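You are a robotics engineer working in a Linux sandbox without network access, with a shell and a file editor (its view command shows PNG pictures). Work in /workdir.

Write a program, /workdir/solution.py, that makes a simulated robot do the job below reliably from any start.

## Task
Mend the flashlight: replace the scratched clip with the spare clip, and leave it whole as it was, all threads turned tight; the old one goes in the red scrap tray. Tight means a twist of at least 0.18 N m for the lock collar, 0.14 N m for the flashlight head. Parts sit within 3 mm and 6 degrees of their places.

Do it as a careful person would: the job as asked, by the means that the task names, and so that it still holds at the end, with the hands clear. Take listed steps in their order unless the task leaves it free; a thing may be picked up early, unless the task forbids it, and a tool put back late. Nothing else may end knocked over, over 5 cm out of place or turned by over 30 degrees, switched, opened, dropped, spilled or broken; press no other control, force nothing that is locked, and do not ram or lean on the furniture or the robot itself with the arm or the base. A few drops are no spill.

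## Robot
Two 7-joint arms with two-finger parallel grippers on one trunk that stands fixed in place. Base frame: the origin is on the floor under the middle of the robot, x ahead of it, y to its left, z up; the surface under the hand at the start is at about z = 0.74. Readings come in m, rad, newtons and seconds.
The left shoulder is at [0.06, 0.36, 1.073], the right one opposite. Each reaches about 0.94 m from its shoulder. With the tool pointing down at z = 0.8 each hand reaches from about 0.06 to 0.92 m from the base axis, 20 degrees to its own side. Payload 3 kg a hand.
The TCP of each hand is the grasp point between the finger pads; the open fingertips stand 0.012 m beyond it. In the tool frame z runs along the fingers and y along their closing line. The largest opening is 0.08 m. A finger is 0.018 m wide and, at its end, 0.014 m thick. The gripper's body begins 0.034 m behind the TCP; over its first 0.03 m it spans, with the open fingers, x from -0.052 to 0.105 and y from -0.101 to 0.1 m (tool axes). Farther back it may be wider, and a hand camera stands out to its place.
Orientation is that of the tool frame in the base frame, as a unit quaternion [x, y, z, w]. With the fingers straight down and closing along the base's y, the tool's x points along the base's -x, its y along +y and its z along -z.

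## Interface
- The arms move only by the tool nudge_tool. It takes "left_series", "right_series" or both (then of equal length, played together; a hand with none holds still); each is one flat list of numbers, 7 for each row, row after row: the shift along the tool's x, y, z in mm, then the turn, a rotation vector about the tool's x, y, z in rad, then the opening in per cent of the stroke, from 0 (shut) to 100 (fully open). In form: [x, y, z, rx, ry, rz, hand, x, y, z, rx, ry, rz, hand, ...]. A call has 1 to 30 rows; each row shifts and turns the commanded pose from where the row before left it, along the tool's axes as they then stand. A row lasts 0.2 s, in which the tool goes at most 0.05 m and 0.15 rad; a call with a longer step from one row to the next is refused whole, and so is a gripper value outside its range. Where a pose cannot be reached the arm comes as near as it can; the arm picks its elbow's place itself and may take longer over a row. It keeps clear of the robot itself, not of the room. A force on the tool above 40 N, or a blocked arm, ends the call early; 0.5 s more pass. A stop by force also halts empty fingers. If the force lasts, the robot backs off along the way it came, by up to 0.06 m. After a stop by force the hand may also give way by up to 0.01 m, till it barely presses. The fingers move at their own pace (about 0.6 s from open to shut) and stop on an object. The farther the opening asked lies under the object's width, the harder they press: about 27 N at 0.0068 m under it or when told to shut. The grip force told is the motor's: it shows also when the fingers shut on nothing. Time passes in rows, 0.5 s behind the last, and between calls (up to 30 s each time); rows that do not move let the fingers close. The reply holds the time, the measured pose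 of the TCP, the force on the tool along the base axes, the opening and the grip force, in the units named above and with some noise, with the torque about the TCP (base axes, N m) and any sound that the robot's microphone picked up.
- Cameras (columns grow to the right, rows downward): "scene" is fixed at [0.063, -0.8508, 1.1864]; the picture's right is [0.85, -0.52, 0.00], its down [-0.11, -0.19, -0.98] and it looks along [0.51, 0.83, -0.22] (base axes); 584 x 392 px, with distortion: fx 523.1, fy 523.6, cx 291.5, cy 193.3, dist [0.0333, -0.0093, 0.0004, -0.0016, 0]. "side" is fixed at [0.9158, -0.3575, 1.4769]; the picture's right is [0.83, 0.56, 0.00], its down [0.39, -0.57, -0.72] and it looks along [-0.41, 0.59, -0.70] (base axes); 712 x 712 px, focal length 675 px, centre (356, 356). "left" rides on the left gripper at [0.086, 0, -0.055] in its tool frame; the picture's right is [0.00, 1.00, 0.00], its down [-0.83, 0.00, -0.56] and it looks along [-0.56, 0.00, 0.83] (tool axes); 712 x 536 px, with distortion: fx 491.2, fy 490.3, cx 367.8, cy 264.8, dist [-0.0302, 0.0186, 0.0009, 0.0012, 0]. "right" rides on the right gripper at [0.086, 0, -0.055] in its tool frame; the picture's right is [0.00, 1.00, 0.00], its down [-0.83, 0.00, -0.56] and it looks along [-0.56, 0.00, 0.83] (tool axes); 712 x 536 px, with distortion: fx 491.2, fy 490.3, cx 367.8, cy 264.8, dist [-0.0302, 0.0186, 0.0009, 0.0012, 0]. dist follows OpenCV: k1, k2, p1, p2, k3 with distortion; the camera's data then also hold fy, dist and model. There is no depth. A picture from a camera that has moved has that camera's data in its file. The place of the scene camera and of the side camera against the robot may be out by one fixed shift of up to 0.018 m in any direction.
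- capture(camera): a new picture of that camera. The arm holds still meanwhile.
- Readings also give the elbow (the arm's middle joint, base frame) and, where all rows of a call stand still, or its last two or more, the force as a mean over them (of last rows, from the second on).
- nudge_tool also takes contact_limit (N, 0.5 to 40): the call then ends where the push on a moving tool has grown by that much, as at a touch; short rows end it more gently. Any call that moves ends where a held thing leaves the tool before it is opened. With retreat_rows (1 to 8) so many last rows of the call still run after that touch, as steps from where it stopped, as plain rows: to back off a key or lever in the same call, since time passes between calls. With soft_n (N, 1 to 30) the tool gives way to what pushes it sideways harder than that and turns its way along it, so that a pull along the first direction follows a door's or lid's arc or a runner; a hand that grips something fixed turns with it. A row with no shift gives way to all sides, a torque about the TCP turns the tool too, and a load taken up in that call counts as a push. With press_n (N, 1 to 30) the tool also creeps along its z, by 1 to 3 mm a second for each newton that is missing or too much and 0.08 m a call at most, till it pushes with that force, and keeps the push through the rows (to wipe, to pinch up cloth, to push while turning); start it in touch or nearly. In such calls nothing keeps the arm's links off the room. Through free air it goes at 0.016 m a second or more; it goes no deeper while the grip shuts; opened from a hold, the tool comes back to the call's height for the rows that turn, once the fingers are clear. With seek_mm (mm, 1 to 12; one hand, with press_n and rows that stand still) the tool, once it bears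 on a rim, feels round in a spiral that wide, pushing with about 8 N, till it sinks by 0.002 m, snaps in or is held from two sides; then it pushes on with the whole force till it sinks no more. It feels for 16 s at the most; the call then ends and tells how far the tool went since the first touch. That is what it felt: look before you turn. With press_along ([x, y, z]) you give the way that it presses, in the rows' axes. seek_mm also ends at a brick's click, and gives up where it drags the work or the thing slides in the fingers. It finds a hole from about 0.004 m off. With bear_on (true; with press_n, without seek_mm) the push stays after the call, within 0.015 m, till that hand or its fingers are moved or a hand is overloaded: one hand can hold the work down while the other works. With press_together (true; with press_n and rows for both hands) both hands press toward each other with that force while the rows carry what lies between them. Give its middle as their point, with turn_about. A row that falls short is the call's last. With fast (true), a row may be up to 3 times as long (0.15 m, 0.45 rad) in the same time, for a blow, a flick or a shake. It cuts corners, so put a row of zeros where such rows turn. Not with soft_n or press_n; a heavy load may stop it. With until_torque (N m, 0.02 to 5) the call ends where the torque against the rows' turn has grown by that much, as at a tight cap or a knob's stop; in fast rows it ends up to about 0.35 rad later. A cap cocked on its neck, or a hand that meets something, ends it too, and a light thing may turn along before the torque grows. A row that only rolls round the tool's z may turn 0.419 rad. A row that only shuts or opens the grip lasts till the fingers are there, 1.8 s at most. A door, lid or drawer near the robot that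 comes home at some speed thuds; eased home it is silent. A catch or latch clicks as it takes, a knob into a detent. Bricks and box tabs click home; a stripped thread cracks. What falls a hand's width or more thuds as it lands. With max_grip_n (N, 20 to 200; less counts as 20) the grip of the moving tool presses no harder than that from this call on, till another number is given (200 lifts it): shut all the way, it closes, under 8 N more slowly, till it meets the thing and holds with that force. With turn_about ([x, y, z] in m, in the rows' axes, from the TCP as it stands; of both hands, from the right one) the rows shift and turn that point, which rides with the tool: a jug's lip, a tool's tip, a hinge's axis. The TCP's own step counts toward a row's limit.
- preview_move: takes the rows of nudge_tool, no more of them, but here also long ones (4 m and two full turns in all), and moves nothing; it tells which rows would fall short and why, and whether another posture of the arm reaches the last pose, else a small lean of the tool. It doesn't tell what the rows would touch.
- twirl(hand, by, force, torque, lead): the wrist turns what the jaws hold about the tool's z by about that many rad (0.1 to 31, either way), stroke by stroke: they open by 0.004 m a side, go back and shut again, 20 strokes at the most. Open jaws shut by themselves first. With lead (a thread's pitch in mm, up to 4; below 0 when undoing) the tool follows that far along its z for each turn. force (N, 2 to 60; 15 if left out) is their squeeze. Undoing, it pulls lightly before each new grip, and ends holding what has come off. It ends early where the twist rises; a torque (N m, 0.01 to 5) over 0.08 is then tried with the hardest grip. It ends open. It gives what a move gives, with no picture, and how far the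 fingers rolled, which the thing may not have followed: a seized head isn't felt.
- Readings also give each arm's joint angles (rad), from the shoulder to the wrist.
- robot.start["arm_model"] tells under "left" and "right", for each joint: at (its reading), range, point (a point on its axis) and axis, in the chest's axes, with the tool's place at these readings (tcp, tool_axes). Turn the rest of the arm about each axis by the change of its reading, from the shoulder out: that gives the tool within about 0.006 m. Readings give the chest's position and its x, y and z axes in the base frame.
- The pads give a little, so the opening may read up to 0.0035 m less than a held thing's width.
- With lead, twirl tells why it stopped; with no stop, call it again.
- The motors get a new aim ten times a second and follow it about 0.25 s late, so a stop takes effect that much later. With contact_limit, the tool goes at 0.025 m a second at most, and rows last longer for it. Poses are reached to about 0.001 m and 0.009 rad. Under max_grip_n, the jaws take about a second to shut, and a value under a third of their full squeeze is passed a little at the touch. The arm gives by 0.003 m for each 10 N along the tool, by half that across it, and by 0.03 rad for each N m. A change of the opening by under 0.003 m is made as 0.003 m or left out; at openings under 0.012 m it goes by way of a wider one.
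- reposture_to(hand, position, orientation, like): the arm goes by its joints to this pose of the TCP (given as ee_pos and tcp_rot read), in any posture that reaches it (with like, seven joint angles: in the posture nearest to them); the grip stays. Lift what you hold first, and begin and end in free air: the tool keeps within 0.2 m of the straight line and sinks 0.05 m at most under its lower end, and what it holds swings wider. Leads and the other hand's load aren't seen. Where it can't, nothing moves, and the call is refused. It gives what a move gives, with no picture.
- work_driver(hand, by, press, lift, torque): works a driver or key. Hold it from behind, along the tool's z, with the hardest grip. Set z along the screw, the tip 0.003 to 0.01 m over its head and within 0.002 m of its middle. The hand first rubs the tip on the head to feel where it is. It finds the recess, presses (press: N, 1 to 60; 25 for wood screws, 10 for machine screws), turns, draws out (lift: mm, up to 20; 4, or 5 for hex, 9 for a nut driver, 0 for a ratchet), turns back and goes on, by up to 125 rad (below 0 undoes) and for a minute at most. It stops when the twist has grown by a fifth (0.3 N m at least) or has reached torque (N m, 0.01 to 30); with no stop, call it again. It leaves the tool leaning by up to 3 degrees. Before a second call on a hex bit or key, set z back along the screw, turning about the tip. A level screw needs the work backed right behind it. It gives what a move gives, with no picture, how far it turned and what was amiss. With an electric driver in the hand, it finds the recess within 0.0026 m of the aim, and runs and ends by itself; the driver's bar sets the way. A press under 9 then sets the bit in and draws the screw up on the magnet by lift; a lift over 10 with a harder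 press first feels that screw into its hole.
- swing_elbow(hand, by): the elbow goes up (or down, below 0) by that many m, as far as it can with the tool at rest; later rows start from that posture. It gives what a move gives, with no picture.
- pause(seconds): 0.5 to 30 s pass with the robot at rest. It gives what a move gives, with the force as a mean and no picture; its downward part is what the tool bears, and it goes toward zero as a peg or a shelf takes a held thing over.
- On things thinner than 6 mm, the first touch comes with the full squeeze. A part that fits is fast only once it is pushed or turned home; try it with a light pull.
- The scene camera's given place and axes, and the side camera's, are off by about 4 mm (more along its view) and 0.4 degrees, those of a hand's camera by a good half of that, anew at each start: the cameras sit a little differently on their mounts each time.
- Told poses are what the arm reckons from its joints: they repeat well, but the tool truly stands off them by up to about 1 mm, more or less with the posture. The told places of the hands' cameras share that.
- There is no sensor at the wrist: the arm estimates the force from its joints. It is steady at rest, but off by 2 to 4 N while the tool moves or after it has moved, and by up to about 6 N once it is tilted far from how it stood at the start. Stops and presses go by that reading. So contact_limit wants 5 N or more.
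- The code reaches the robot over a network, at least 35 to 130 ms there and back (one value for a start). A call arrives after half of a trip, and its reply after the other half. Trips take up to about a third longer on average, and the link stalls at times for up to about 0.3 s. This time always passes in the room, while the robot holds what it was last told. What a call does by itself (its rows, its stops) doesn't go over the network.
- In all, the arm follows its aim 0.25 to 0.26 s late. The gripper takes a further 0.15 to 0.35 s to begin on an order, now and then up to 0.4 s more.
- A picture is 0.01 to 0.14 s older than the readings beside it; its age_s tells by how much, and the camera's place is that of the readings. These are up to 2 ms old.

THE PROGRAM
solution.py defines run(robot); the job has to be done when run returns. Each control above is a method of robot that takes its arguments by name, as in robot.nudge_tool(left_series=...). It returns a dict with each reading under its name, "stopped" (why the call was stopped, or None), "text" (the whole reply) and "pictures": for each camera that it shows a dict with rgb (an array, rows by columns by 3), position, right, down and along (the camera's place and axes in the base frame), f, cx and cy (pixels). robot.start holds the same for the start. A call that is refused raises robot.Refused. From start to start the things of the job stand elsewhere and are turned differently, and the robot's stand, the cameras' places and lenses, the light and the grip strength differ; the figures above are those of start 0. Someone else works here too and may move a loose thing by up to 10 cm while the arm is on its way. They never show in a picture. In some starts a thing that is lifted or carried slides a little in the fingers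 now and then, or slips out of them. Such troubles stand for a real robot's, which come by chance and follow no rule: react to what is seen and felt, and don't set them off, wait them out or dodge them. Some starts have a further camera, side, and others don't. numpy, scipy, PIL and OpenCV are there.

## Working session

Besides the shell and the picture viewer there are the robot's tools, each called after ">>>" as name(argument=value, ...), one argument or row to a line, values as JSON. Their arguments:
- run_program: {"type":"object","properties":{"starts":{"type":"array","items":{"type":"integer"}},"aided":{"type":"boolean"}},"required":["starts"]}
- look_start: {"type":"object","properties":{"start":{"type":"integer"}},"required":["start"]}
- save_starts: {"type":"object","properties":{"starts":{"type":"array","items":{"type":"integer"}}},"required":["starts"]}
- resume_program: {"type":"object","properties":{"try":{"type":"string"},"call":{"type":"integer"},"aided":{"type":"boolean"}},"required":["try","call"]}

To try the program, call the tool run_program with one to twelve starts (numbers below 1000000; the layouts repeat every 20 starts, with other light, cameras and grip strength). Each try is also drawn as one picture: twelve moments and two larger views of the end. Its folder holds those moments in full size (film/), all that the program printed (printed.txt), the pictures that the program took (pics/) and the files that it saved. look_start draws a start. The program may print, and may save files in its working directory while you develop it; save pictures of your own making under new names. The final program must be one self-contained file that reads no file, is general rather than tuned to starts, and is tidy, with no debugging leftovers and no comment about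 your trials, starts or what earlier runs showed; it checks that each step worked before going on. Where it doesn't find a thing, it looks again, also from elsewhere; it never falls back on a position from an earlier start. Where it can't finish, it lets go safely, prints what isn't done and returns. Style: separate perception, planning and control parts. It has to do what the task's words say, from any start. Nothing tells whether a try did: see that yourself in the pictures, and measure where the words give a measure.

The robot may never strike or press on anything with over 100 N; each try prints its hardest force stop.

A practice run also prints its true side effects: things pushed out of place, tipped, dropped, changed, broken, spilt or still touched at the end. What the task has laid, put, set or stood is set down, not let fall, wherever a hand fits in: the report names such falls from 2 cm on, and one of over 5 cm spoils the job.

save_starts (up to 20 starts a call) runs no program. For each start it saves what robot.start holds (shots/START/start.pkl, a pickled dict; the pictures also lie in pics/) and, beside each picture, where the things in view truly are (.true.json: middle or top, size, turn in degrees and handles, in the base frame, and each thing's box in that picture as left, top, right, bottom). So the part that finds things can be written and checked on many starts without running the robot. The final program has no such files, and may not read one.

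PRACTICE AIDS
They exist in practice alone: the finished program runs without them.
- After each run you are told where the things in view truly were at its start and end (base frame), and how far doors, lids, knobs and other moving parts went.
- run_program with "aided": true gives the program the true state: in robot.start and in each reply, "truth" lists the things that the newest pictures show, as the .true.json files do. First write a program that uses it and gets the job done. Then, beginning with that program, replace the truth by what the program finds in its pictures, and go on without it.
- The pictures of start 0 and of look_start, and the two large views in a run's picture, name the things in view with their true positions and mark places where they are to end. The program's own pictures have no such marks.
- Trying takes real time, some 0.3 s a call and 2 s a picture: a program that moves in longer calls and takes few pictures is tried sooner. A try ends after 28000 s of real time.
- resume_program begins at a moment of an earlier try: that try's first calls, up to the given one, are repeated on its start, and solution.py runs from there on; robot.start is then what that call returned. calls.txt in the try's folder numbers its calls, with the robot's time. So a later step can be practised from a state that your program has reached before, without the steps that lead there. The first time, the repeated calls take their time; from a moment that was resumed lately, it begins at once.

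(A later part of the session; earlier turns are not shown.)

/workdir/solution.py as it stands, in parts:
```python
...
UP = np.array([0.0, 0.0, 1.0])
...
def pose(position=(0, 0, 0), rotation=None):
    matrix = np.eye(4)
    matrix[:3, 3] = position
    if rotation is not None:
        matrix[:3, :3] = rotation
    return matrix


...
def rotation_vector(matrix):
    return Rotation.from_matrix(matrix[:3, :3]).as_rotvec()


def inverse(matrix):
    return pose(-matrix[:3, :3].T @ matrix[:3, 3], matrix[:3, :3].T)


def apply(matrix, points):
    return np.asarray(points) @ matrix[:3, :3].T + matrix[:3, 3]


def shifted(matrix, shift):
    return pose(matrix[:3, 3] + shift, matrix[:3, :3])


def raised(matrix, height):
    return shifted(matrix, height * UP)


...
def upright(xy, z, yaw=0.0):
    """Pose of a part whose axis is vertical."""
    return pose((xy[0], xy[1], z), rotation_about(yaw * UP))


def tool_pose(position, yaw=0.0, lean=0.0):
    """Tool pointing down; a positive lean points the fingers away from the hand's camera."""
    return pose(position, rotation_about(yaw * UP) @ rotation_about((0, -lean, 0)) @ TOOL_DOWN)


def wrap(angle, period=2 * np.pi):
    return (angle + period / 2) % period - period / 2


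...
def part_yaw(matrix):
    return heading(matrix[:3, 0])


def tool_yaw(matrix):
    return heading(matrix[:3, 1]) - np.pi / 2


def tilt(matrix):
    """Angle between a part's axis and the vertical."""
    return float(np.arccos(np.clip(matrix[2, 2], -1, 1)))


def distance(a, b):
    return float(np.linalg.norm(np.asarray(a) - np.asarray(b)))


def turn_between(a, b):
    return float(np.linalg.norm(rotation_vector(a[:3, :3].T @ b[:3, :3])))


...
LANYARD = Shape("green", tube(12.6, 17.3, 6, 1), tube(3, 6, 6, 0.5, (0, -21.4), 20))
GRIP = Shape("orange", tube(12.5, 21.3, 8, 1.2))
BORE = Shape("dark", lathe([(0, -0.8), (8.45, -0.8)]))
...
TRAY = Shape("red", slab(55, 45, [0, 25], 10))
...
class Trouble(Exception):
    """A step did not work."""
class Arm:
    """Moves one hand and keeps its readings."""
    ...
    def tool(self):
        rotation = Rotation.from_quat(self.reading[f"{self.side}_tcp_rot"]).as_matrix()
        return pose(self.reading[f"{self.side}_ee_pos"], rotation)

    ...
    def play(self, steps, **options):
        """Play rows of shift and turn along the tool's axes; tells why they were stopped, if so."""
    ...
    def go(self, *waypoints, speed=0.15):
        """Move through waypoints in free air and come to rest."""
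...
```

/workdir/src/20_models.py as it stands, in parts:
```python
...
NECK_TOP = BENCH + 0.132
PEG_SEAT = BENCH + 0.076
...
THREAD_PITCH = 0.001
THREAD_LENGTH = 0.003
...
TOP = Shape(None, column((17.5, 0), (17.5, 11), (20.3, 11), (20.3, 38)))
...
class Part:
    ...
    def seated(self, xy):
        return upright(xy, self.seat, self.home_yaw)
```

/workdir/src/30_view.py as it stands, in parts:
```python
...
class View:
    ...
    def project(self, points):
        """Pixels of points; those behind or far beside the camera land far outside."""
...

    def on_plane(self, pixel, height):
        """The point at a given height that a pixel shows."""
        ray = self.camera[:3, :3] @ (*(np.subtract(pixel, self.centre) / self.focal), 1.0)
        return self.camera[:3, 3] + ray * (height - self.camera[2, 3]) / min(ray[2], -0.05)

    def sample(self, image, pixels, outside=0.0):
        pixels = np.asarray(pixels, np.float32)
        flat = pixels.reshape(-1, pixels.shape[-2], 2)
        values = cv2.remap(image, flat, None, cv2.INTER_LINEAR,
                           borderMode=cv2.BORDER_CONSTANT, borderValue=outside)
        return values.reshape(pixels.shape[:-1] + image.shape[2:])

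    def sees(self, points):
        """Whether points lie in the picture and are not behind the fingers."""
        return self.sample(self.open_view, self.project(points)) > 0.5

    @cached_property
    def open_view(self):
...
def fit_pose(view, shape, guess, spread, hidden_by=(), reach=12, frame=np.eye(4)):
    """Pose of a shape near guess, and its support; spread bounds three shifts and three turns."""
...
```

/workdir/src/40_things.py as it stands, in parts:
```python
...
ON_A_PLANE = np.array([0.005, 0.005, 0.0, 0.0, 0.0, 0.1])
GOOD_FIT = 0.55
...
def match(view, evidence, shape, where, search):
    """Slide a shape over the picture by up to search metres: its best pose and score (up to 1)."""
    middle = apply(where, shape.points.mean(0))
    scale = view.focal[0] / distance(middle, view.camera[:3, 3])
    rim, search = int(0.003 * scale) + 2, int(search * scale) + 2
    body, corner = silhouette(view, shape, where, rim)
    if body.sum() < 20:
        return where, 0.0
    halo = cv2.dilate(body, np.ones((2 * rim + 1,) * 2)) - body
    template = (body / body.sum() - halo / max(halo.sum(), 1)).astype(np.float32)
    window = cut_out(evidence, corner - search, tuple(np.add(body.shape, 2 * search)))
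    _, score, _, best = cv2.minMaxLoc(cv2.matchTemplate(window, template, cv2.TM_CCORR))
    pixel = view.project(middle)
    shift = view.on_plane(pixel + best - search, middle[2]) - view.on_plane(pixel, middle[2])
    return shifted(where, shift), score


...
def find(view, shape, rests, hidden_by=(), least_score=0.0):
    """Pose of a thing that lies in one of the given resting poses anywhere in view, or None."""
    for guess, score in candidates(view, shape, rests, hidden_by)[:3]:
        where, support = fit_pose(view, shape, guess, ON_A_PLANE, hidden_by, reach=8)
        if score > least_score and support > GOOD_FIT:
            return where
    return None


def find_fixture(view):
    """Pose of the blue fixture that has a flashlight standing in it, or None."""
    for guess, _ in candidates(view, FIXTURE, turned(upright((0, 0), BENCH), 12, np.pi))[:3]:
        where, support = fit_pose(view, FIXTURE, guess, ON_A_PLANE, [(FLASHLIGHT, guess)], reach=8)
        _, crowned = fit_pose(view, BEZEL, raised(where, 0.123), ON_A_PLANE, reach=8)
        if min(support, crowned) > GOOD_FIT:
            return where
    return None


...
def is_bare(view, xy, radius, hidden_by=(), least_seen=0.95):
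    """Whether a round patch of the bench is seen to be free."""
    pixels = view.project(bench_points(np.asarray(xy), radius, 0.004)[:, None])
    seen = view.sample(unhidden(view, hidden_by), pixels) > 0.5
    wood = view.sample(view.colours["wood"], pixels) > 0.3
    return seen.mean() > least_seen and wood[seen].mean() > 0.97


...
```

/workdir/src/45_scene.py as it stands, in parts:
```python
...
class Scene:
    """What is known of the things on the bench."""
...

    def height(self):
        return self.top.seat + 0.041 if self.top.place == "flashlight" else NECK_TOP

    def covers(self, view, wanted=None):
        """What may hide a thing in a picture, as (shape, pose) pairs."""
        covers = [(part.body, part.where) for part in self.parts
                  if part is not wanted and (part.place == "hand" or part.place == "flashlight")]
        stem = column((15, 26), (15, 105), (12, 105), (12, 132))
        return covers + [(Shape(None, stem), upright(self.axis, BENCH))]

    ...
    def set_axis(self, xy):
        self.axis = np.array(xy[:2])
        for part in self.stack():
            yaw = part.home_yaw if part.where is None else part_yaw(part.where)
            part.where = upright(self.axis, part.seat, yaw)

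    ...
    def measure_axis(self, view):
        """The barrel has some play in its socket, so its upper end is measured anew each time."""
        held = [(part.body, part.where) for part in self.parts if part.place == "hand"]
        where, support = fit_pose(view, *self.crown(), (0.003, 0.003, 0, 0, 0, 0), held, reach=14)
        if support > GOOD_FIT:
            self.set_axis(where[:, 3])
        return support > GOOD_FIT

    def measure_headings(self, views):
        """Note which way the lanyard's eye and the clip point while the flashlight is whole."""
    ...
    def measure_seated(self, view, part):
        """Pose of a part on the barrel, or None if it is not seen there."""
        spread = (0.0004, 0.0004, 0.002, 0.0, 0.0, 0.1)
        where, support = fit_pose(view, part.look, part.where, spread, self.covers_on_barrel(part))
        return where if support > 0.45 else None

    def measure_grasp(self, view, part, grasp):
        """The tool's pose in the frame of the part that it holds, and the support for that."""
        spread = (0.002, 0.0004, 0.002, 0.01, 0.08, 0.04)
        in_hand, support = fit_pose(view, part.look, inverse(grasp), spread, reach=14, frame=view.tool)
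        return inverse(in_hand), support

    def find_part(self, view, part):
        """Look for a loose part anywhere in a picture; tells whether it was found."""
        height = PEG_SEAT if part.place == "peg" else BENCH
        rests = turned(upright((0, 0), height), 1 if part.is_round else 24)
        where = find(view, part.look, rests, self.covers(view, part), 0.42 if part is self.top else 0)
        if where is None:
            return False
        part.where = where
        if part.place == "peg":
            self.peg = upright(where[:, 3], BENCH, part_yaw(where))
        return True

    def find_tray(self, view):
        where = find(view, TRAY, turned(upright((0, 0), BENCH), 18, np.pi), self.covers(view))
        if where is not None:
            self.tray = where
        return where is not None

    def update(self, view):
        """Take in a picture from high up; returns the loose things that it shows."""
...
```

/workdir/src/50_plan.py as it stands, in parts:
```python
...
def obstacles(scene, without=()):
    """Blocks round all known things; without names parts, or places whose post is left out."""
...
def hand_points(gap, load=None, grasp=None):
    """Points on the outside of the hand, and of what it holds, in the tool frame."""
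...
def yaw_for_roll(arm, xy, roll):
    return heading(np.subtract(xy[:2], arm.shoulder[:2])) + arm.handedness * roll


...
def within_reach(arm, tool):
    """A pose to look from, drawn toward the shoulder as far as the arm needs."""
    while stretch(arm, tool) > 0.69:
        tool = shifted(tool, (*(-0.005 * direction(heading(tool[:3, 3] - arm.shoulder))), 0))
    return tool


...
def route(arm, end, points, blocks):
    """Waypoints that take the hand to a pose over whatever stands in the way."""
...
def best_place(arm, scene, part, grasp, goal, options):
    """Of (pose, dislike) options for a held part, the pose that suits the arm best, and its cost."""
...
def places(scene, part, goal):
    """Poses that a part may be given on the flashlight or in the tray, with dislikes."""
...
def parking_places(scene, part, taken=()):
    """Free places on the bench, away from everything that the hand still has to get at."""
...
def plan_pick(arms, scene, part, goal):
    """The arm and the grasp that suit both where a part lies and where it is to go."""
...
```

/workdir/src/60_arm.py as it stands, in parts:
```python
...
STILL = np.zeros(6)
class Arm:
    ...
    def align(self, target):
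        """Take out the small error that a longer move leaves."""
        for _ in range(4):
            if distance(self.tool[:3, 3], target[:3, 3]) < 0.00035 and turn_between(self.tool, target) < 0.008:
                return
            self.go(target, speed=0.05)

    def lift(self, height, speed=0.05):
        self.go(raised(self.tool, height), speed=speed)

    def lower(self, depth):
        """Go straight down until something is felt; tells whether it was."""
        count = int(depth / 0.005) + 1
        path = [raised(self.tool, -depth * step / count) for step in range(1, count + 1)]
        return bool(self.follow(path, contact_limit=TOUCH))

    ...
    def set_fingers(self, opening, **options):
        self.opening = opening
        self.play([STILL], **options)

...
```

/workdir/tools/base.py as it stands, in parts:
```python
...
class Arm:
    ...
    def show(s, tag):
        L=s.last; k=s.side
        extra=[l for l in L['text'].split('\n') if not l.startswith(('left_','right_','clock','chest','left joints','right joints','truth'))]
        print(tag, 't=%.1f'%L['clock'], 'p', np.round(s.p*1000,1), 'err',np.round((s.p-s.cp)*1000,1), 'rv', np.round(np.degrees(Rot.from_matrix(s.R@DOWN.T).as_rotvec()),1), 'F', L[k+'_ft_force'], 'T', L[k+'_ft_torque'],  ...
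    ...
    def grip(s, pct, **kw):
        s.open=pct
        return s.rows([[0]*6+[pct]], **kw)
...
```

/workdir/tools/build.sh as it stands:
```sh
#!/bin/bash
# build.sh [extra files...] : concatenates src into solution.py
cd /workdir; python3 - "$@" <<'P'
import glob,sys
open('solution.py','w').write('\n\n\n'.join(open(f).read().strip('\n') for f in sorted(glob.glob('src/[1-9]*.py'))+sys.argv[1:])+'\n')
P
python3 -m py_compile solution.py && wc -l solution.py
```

```bash
cd /workdir; python3 - <<'E'
s=open('src/40_things.py').read()
s=s.replace('''        where, support = fit_pose(view, shape, guess, ON_A_PLANE, hidden_by, reach=8)
        if score''','''        reach = np.clip(0.003 * view.scale(guess[:3, 3]), 6, 14)
        where, support = fit_pose(view, shape, guess, ON_A_PLANE, hidden_by, reach)
        if score''')
s=s.replace("scale = view.focal[0] / distance(middle, view.camera[:3, 3])","scale = view.scale(middle)")
open('src/40_things.py','w').write(s)
s=open('src/30_view.py').read()
s=s.replace('''    def on_plane(''','''    def scale(self, point):
        """Pixels per metre at a point."""
        return self.focal[0] / distance(point, self.camera[:3, 3])

    def on_plane(''')
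s=s.replace('''    def sees(self, points):
        """Whether points lie in the picture and are not behind the fingers."""
        return self.sample(self.open_view, self.project(points)) > 0.5

''','')
open('src/30_view.py','w').write(s)
s=open('src/45_scene.py').read()
s=s.replace('''    def height(self):
        return self.top.seat + 0.041 if self.top.place == "flashlight" else NECK_TOP

''','')
s=s.replace('''            yaw = part.home_yaw if part.where is None else part_yaw(part.where)
            part.where = upright(self.axis, part.seat, yaw)''','''            before = part.seated(self.axis) if part.where is None else part.where
            part.where = upright(self.axis, before[2, 3], part_yaw(before))''')
s=s.replace("def covers(self, view, wanted=None):","def covers(self, wanted=None):").replace("self.covers(view, part)","self.covers(part)").replace("self.covers(view)","self.covers()")
open('src/45_scene.py','w').write(s)
E
cat > src/70_job.py <<'E'
# ======================================================================================
# Control: the job
# ======================================================================================

ATTEMPTS = 6
STROKE_ROLLS = (-2.4, 0.74)
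TIGHT_TWIST = 0.38
FIRST_STATIONS = ((0, 0.57, 0.04), (0, 0.57, 0.35), (1, 0.57, -0.3), (1, 0.38, -0.1), (0, 0.38, 0.25))
SURVEY_STATIONS = ((-0.09, -0.03, 0), (-0.07, -0.2, 0), (-0.07, 0.12, 0), (-0.2, -0.03, 0),
                   (0, -0.16, 60), (0, 0.1, -60))


class Job:
    """Carries the parts about, checking each step and trying it again where it failed."""

    def __init__(self, robot):
        self.scene = Scene()
        self.arms = [Arm(robot, "left"), Arm(robot, "right")]
        self.arm = self.held = self.grasp = None

    # ---- Moving and looking ----

    def travel(self, target):
        if self.scene.fixture is None:
            waypoints = [raised(self.arm.tool, max(1.05 - self.arm.tool[2, 3], 0)), target]
        else:
            points = hand_points(self.arm.gap, self.held, self.grasp)
            waypoints = route(self.arm, target, points, obstacles(self.scene))
        self.arm.go(*waypoints, speed=0.12 if self.held else 0.2)

    def stand_aside(self):
        self.travel(tool_pose((0.4, 0.42 * self.arm.handedness, 1.12)))

    def use(self, arm):
        if arm is not self.arm:
            self.stand_aside()
            self.arm = arm
        if self.scene.fixture is not None and not arm.calibrated:
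            self.calibrate()

    def look(self):
        view = self.arm.look()
        if self.held:
            self.held.where = view.tool @ inverse(self.grasp)
        return view

    def look_down_on(self, point, yaw):
        self.travel(within_reach(self.arm, tool_pose(point + 0.055 * UP, yaw)))
        return self.look()

    def find_flashlight(self):
        self.arm = self.arms[1]
        for index, x, y in FIRST_STATIONS:
            self.use(self.arms[index])
            self.travel(tool_pose((x, y, 1.12), 0, -0.25))
            view = self.look()
            fixture = find_fixture(view)
            if fixture is not None:
                self.scene.fixture = fixture
                self.scene.set_axis(fixture[:, 3])
                self.scene.update(view)
                self.arms.sort(key=lambda arm: distance(arm.shoulder, fixture[:3, 3]))
                self.use(self.arms[0])
                return
        raise Trouble("the flashlight was not found")

    def calibrate(self):
        """Look at the flashlight from all round, to learn how the camera sits on the hand."""
        arm, scene = self.arm, self.scene
        for rise in (0.0, 0.02, 0.04):
            crown, crown_pose = scene.crown()
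            summit = apply(crown_pose, crown.points)[:, 2].max() + rise
            views = []
            for roll, height in ((1.2, 0.07), (0, 0.035), (-1.2, 0.07), (-2.4, 0.035)):
                station = tool_pose((*scene.axis, summit + height), yaw_for_roll(arm, scene.axis, roll))
                self.travel(within_reach(arm, station))
                views.append(self.look())
            change, fixture, crown_pose, support = calibrate(views, scene.fixture, crown, crown_pose)
            if support > 0.65:
                arm.mount = arm.mount @ change
                for view in views:
                    view.camera = view.camera @ change
                scene.fixture = fixture
                scene.set_axis(crown_pose[:, 3])
                if crown is BORE or scene.measure_headings(views):
                    arm.calibrated = True
                    return
        raise Trouble("the flashlight could not be measured")

    def survey(self, *wanted):
        """Look over the bench from high up, from further places until all that is wanted is seen."""
        missing = set(wanted)
        for x, y, yaw in SURVEY_STATIONS:
            station = tool_pose((*(self.scene.axis + (x, y)), 1.115), np.radians(yaw), -0.25)
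            self.travel(within_reach(self.arm, station))
            missing -= set(self.scene.update(self.look()))
            if not missing:
                return
        raise Trouble("something is not to be seen on the bench")

    def inspect(self, part, yaw):
        """Measure a part from close by, where it is believed to be."""
        scene = self.scene
        if part.place != "flashlight":
            summit = apply(part.where, part.body.points)[:, 2].max()
            if not scene.find_part(self.look_down_on(np.array([*part.where[:2, 3], summit]), yaw), part):
                raise Trouble(f"the {part.name} is no longer where it was")
            return
        crown, crown_pose = scene.crown()
        view = self.look_down_on(apply(crown_pose, (0, 0, crown.points[:, 2].max())), yaw)
        if not scene.measure_axis(view):
            raise Trouble("the flashlight does not look as it should")
        if part is not scene.old and part is not scene.top:
            where = scene.measure_seated(view, part)
            if where is None:
                part.place = "lost"
                raise Trouble(f"the {part.name} is not seen on the flashlight")
            part.where = where

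    # ---- Taking ----

    def holds(self, part):
        return abs(self.arm.gap - part.width) < 0.004

    def close_on(self, part, grasp, **options):
        """Come down round a part and shut the fingers on it."""
        arm, target = self.arm, part.where @ grasp
        arm.opening = part.width + 2 * FINGER_ROOM
        self.travel(raised(target, HOVER))
        if arm.lower(arm.tool[2, 3] - target[2, 3] - 0.002):
            raise Trouble(f"the fingers met something on their way to the {part.name}")
        arm.align(target)
        arm.set_fingers(0, **options)
        if not self.holds(part):
            raise Trouble(f"the fingers did not close on the {part.name}")

    def take(self, part, goal):
        scene = self.scene
        self.survey(*([part] if part.place in ("peg", "bench") else []), *([TRAY] if goal == "tray" else []))
        if part is scene.top and part.place == "flashlight":
            return self.unscrew()
        for _ in range(3):
            others = [arm for arm in self.arms if arm is not self.arm]
            arm, grasp = plan_pick([self.arm, *others], scene, part, goal)
            self.use(arm)
            expected = part.where
            self.inspect(part, tool_yaw(expected @ grasp))
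            if distance(part.where[:3, 3], expected[:3, 3]) < 0.01 and turn_between(part.where, expected) < 0.15:
                break
        else:
            raise Trouble(f"the {part.name} keeps changing its place")
        self.close_on(part, grasp, max_grip_n=200)
        clear = {"flashlight": NECK_TOP, "peg": PEG_SEAT + 0.007}.get(part.place, part.where[2, 3]) + 0.012
        self.held, self.grasp, part.place = part, grasp, "hand"
        arm.lift(clear - part.where[2, 3])

    # ---- Putting ----

    def check_load(self):
        """Make sure that the part is still held, and see how it now sits in the fingers."""
        part = self.held
        if not self.holds(part):
            raise Trouble(f"the {part.name} slipped out")
        view = self.look()
        grasp, support = self.scene.measure_grasp(view, part, self.grasp)
        if support > GOOD_FIT:
            self.grasp = grasp
            part.where = view.tool @ inverse(grasp)
        return view

    def land(self, where, place, short=0.003, beyond=0.006):
        """Lower the held part until it stands at its place, and let go."""
        arm, part, target = self.arm, self.held, where @ self.grasp
        touched = arm.lower(arm.tool[2, 3] - target[2, 3] + beyond)
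        if not self.holds(part):
            raise Trouble(f"the {part.name} slipped out")
        if not touched:
            raise Trouble(f"nothing bears the {part.name}")
        if arm.tool[2, 3] - target[2, 3] > short:
            raise Trouble(f"the {part.name} met something above its place")
        part.where, part.place = arm.tool @ inverse(self.grasp), place
        self.held = None
        arm.set_fingers(arm.gap + 2 * FINGER_ROOM)
        arm.lift(HOVER, speed=0.08)

    def choose_place(self, goal, options):
        where, _ = best_place(self.arm, self.scene, self.held, self.grasp, goal, options)
        if where is None:
            raise Trouble(f"the hand finds no way to put the {self.held.name} on the {goal}")
        return where

    def put_on_bench(self, part):
        taken = []
        for _ in range(4):
            where = self.choose_place("bench", parking_places(self.scene, part, taken))
            self.travel(raised(where @ self.grasp, 0.06))
            view = self.check_load()
            if is_bare(view, where[:2, 3], 0.028, self.scene.covers(), least_seen=0.3):
                self.travel(raised(where @ self.grasp, 0.04))
                return self.land(where, "bench", short=0.006)
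            taken.append(where[:2, 3])
        raise Trouble("there is no free place on the bench")

    def put_in_tray(self, part):
        scene = self.scene
        for _ in range(4):
            expected = scene.tray
            where = self.choose_place("tray", places(scene, part, "tray"))
            self.travel(raised(where @ self.grasp, 0.09))
            if not scene.find_tray(self.check_load()):
                self.survey(TRAY)
            elif distance(scene.tray[:2, 3], expected[:2, 3]) < 0.004:
                self.travel(raised(where @ self.grasp, 0.05))
                return self.land(where, "tray", short=0.012, beyond=0.012)
        raise Trouble("the tray keeps changing its place")

    def put_on_flashlight(self, part):
        arm, scene = self.arm, self.scene
        where = self.choose_place("flashlight", places(scene, part, "flashlight"))
        over = raised(where, NECK_TOP - part.seat)
        hover = raised(over @ self.grasp, 0.065)
        aside = -0.025 * np.sign(hover[:3, 1] @ (hover[:3, 3] - arm.shoulder)) * hover[:3, 1]
        self.travel(shifted(hover, aside))
        if not scene.measure_axis(self.check_load()):
            raise Trouble("the neck of the barrel is not seen")
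        over[:2, 3] = where[:2, 3] = scene.axis
        arm.go(raised(over @ self.grasp, 0.065), raised(over @ self.grasp, 0.03), speed=0.08)
        if arm.lower(0.026):
            raise Trouble(f"the {part.name} met something above the neck")
        arm.align(raised(over @ self.grasp, 0.003))
        self.check_load()
        arm.align(raised(over @ self.grasp, 0.003))
        yaw = tool_yaw(arm.tool)
        self.land(raised(where, THREAD_LENGTH if part is scene.top else 0), "flashlight", short=0.0025)
        self.inspect(part, yaw)

    # ---- The thread ----

    def grip_top(self, undo, **options):
        """Take the top with the wrist wound up for a stroke."""
        top = self.scene.top
        roll = STROKE_ROLLS[(self.arm.handedness > 0) != undo]
        yaw = yaw_for_roll(self.arm, self.scene.axis, roll)
        self.inspect(top, yaw)
        grasp = tool_pose((top.tips + FINGERTIP) * UP, yaw - part_yaw(top.where))
        self.close_on(top, grasp, **options)
        return grasp

    def regrip(self, angle):
        """Let go of the top, roll the wrist by angle and take it again."""
        arm, top = self.arm, self.scene.top
        before = arm.tool
        arm.set_fingers(top.width + 2 * FINGER_ROOM)
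        if arm.roll(angle):
            raise Trouble("the wrist was stopped")
        arm.play([STILL])
        arm.align(tool_pose((*self.scene.axis, before[2, 3]), tool_yaw(before) - angle))
        arm.set_fingers(0)
        if not self.holds(top):
            raise Trouble("the fingers did not close on the top")

    def unscrew(self):
        arm, scene, top = self.arm, self.scene, self.scene.top
        grasp = self.grip_top(True, max_grip_n=200)
        for stroke in range(1, 17):
            if arm.roll(-np.pi, -THREAD_PITCH / 2):
                raise Trouble("the top does not turn")
            if stroke * THREAD_PITCH / 2 > THREAD_LENGTH * 1.1 and self.comes_off():
                self.held, self.grasp, top.place = top, grasp, "hand"
                arm.lift(0.012)
                return
            self.regrip(np.pi)
        raise Trouble("the top does not come off")

    def comes_off(self):
        """Lift the top a little: while its thread still holds, the barrel rises with it."""
        arm, scene = self.arm, self.scene
        arm.lift(0.008, speed=0.02)
        view = self.look()
        covers = [(TOP, upright(scene.axis, view.tool[2, 3] - scene.top.tips - FINGERTIP))]
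        supports = [fit_pose(view, GRIP, raised(scene.grip.where, rise), (0.0005, 0.0005, 0.0005, 0, 0, 0),
                             covers + [(LANYARD, raised(scene.lanyard.where, rise))], reach=5)[1]
                    for rise in (0, 0.008)]
        if supports[0] > max(supports[1], 0.3):
            return True
        arm.lift(-0.008, speed=0.02)
        return False

    def mean_twist(self, readings=5):
        total = 0.0
        for _ in range(readings):
            self.arm.play([STILL])
            total += self.arm.twist
        return total / readings

    def tighten(self, rest):
        """Creep on until the top resists firmly; tells whether it did."""
        arm = self.arm
        for _ in range(45):
            arm.roll(0.012)
            if arm.twist - rest > TIGHT_TWIST - 0.1 and self.mean_twist() - rest > TIGHT_TWIST:
                return True
        return False

    def screw_on(self):
        arm, top = self.arm, self.scene.top
        self.grip_top(False, max_grip_n=22)
        rest = self.mean_twist()
        arm.lift(-0.001)
        for _ in range(14):
            start = tool_yaw(arm.tool)
            if arm.roll(np.pi, THREAD_PITCH / 2, until_torque=0.25) and self.tighten(rest):
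                arm.set_fingers(top.width + 2 * FINGER_ROOM)
                arm.lift(HOVER)
                top.where = top.seated(self.scene.axis)
                return
            self.regrip(-((start - tool_yaw(arm.tool) + 0.5) % (2 * np.pi) - 0.5))
        raise Trouble("the top does not get tight")

    # ---- Whole steps ----

    def search(self, part):
        """Find a part that left the fingers."""
        part.place = "bench"
        self.survey(part)

    def arrived(self, part, goal):
        if part.place != goal or goal != "flashlight" or part is self.scene.top:
            return part.place == goal
        askew = 0 if part.is_round else abs(wrap(part_yaw(part.where) - part.home_yaw - np.radians(1.5)))
        return abs(part.where[2, 3] - part.seat) < 0.002 and askew < np.radians(3)

    def back_off(self):
        """After a step that failed: note a part that is gone, and rise clear."""
        arm = self.arm
        if self.held and not self.holds(self.held):
            self.held.place, self.held = "lost", None
        if not self.held:
            arm.set_fingers(min(max(arm.gap, 0.042) + 2 * FINGER_ROOM, 0.06))
        arm.lift(max(min(0.06, 1.0 - arm.tool[2, 3]), 0))

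    def move(self, part, goal):
        put = {"bench": self.put_on_bench, "tray": self.put_in_tray, "flashlight": self.put_on_flashlight}[goal]
        for _ in range(ATTEMPTS):
            try:
                if part.place == "lost":
                    self.search(part)
                if part.place != "hand" and not self.arrived(part, goal):
                    self.take(part, goal)
                if part.place == "hand":
                    put(part)
                if self.arrived(part, goal):
                    return
            except Trouble as trouble:
                print(f"Trying again: {trouble}.")
                self.back_off()
        raise Trouble(f"the {part.name} could not be put on the {goal}")

    def steps(self):
        scene = self.scene
        return [
            ("find the flashlight", self.find_flashlight),
            ("take off the top", lambda: self.move(scene.top, "bench")),
            ("take off the lanyard ring", lambda: self.move(scene.lanyard, "bench")),
            ("take off the grip ring", lambda: self.move(scene.grip, "bench")),
            ("lay the scratched clip in the tray", lambda: self.move(scene.old, "tray")),
            ("fit the spare clip", lambda: self.move(scene.spare, "flashlight")),
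            ("put back the grip ring", lambda: self.move(scene.grip, "flashlight")),
            ("put back the lanyard ring", lambda: self.move(scene.lanyard, "flashlight")),
            ("put back the top", lambda: self.move(scene.top, "flashlight")),
            ("screw the top tight", self.screw_on),
            ("look the work over", self.survey),
        ]


def run(robot):
    job = Job(robot)
    steps = job.steps()
    for index, (_, step) in enumerate(steps):
        try:
            step()
        except (Trouble, robot.Refused) as trouble:
            print(f"Stopped: {trouble}. Not done: {'; '.join(name for name, _ in steps[index:])}.")
            return
    print("The flashlight is mended.")
E
cat > tools/dbg.py <<'E'
# ---- development logging ----
import pickle as _pickle, traceback as _tb, sys as _sys
_log=open('log.txt','w'); _n=[0]; _T={}; _job=[None]; _calls=[0]
def _w(*a): print(*a,file=_log,flush=True)
def _p(m): return '[%s] y%.1f t%.1f'%(' '.join('%.1f'%v for v in m[:3,3]*1000),np.degrees(part_yaw(m)),np.degrees(tilt(m)))
def _t(m): return '[%s] y%.1f l%.1f'%(' '.join('%.1f'%v for v in m[:3,3]*1000),np.degrees(wrap(tool_yaw(m))),np.degrees(np.arccos(np.clip(-m[2,2],-1,1))))
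def _who(): return '<'.join(f.name for f in _tb.extract_stack()[::-1] if f.name[0] not in '_<' and f.name not in('play','follow','run','move','main','look'))[:50]
class _Robot:
    def __init__(s,r): s._r=r; s.start=r.start; s.Refused=r.Refused
    def nudge_tool(s,**k):
        r=s._r.nudge_tool(**k); _calls[0]+=1; side='left' if 'left_series' in k else 'right'
        m=pose(r[side+'_ee_pos'],Rotation.from_quat(r[side+'_tcp_rot']).as_matrix())
        extra=[l for l in r['text'].split('\n') if not l.startswith(('left','right','clock','chest','truth','stopped'))]
        _w('#%d t%.0f'%(_calls[0],r['clock']),side[0],_who(),_t(m),'gap%.1f'%(r[side+'_finger_gap']*1000),'Fz',r[side+'_ft_force'][2],'Tz',r[side+'_ft_torque'][2],'STOP '+r['stopped'] if r['stopped'] else '',extra or '')
        return r
    def capture(s,**k):
        r=s._r.capture(**k); _calls[0]+=1; _T.clear(); _T.update({t['name']:t for t in r.get('truth',[])}); s._pic=r['pictures'][k['camera']]; return r
def _wrap(cls,name,show):
    f=getattr(cls,name) if not isinstance(cls,dict) else cls[name]
    def _g(*a,**k):
        r=f(*a,**k); _w('     ',name,show(r,*a)); return r
    setattr(cls,name,_g) if not isinstance(cls,dict) else cls.__setitem__(name,_g)
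def _seen(view,arm):
    _n[0]+=1; j=_job[0]
    st={k:v for k,v in vars(j.scene).items() if isinstance(v,np.ndarray)}
    pic=dict(arm.robot._pic); pic['rgb']=cv2.imencode('.png',pic['rgb'])[1]
    _pickle.dump(dict(pic=pic,camera=view.camera,tool=view.tool,gap=view.gap,scene=st,parts=[(p.place,p.where,p.home_yaw) for p in j.scene.parts],grasp=j.grasp,truth=dict(_T)),open('v%03d.pkl'%_n[0],'wb'))
    return 'v%03d #%d %s '%(_n[0],_calls[0],_who())+'; '.join('%s %s y%s t%s'%(n,t['centre'],t['yaw'],t.get('tilt')) for n,t in _T.items() if j.held and 'centre' in t and (n==j.held.name or j.held.name=='top' and 'head' in n))
_wrap(Arm,'look',_seen)
_wrap(Scene,'measure_grasp',lambda r,s,v,p,g:'%s sup %.2f change mm %s deg %s -> %s'%(p.name,r[1],((inverse(r[0])-inverse(g))[:3,3]*1000).round(1),np.degrees(rotation_vector(inverse(r[0])@g)).round(1),_p(v.tool@inverse(r[0]))))
_wrap(Scene,'measure_axis',lambda r,s,v:(r,(s.axis*1000).round(1)))
_wrap(Scene,'measure_seated',lambda r,s,v,p:(p.name,r is not None and _p(r)))
_wrap(Scene,'measure_headings',lambda r,s,v:(r,np.degrees([s.lanyard.home_yaw,s.old.home_yaw]).round(1)))
_wrap(Scene,'find_part',lambda r,s,v,p:(p.name,r and _p(p.where)))
_wrap(Scene,'find_tray',lambda r,s,v:r and _p(s.tray))
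_wrap(globals(),'calibrate',lambda r,*a:((r[0][:3,3]*1000).round(1),(rotation_vector(r[0])*1000).round(1),round(r[3],2)))
_wrap(globals(),'plan_pick',lambda r,a,s,p,g:(p.name,r[0].side,_t(r[1])))
_wrap(Job,'comes_off',lambda r,*a:r)
_wrap(Job,'mean_twist',lambda r,*a:round(r,2))
_print=print
def print(*a,**k):
    _print(*a,**k)
    if 'file' not in k: _w('PRINT',*a)
_init=Job.__init__
def _i(s,r): _job[0]=s; _init(s,r)
Job.__init__=_i
_run=run
def run(robot): _run(_Robot(robot))
E
tools/build.sh tools/dbg.py; python3 -m pyflakes solution.py 2>/dev/null | head
```

```text
1455 solution.py
```

>>> run_program(
  starts=[0],
  aided=true,
)

```text
start 0: the program crashed; ended at 6 s after 3 calls; force stops 0; side effects: none; picture: runs/013_start0/film.png
truly, at the start (base frame, m): flashlight barrel middle [0.705, 0.17, 0.809], turned -90.0 degrees; spare clip middle [0.731, 0.042, 0.79], turned -112.0 degrees; grip ring middle [0.705, 0.17, 0.853], turned -90.0 degrees; lanyard ring middle [0.705, 0.165, 0.86], turned -90.0 degrees; lamp module middle [0.705, 0.17, 0.879], turned -90.0 degrees; lock collar middle [0.705, 0.17, 0.871], turned -90.0 degrees; flashlight head middle [0.705, 0.17, 0.887], turned -90.0 degrees; scratched clip middle [0.703, 0.17, 0.819], turned -90.0 degrees; red scrap tray top [0.61, 0.02, 0.744], turned -90.0 degrees; scrap tray middle [0.61, 0.02, 0.752], turned -90.0 degrees; clip peg middle [0.733, 0.041, 0.781], turned -112.0 degrees; plinth middle [0.83, -0.225, 0.754], turned -97.0 degrees
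truly, at the end (base frame, m): flashlight barrel middle [0.705, 0.17, 0.809], turned -90.0 degrees; spare clip middle [0.731, 0.042, 0.79], turned -112.0 degrees; grip ring middle [0.705, 0.17, 0.853], turned -90.0 degrees; lanyard ring middle [0.705, 0.165, 0.86], turned -90.0 degrees; lamp module middle [0.705, 0.17, 0.879], turned -90.0 degrees; lock collar middle [0.705, 0.17, 0.871], turned -90.0 degrees; flashlight head middle [0.705, 0.17, 0.887], turned -90.0 degrees; scratched clip middle [0.703, 0.17, 0.819], turned -90.0 degrees; red scrap tray top [0.61, 0.02, 0.744], turned -90.0 degrees; scrap tray middle [0.61, 0.02, 0.752], turned -90.0 degrees; clip peg middle [0.733, 0.041, 0.781], turned -112.0 degrees; leaflet middle [0.911, 0.063, 0.873], turned -91.0 degrees
Traceback (most recent call last):
  File "solution.py", line 1455, in run
    def run(robot): _run(_Robot(robot))
                    ~~~~^^^^^^^^^^^^^^^
  File "solution.py", line 1401, in run
    step()
    ~~~~^^
  File "solution.py", line 1081, in find_flashlight
    self.scene.update(view)
    ~~~~~~~~~~~~~~~~~^^^^^^
  File "solution.py", line 705, in update
    card = find_card(view, self.fixture[:3, 3])
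  File "solution.py", line 534, in find_card
    white = view.sample(view.paper * view.colours["white"], view.project(points[:, None]))[:, 0]
            ~~~~~~~~~~~^^^^^^^^^^^^^^^^^^^^^^^^^^^^^^^^^^^^^^^^^^^^^^^^^^^^^^^^^^^^^^^^^^^
  File "solution.py", line 277, in sample
    values = cv2.remap(image, flat, None, cv2.INTER_LINEAR,
cv2.error: OpenCV(4.12.0) /io/opencv/modules/imgproc/src/imgwarp.cpp:1713: error: (-215:Assertion failed) dst.cols < SHRT_MAX && dst.rows < SHRT_MAX && src.cols < SHRT_MAX && src.rows < SHRT_MAX in function 'remap'
```

```bash
cd /workdir && ls && wc -l src/*.py tools/*.py
```

```text
__pycache__
pics
runs
shots
solution.py
src
start0
tools
view
  113 src/10_geometry.py
  114 src/20_models.py
  199 src/30_view.py
  163 src/40_things.py
  114 src/45_scene.py
  211 src/50_plan.py
   94 src/60_arm.py
  385 src/70_job.py
   53 tools/base.py
   22 tools/colours.py
    7 tools/crop.py
   48 tools/dbg.py
   13 tools/e1.py
   19 tools/e2.py
   28 tools/lib.py
   16 tools/mont.py
   10 tools/summ.py
   19 tools/t1.py
   22 tools/t2.py
   65 tools/t3.py
   14 tools/t4.py
   14 tools/t5.py
   15 tools/t6.py
    6 tools/truth.py
 1764 total
```

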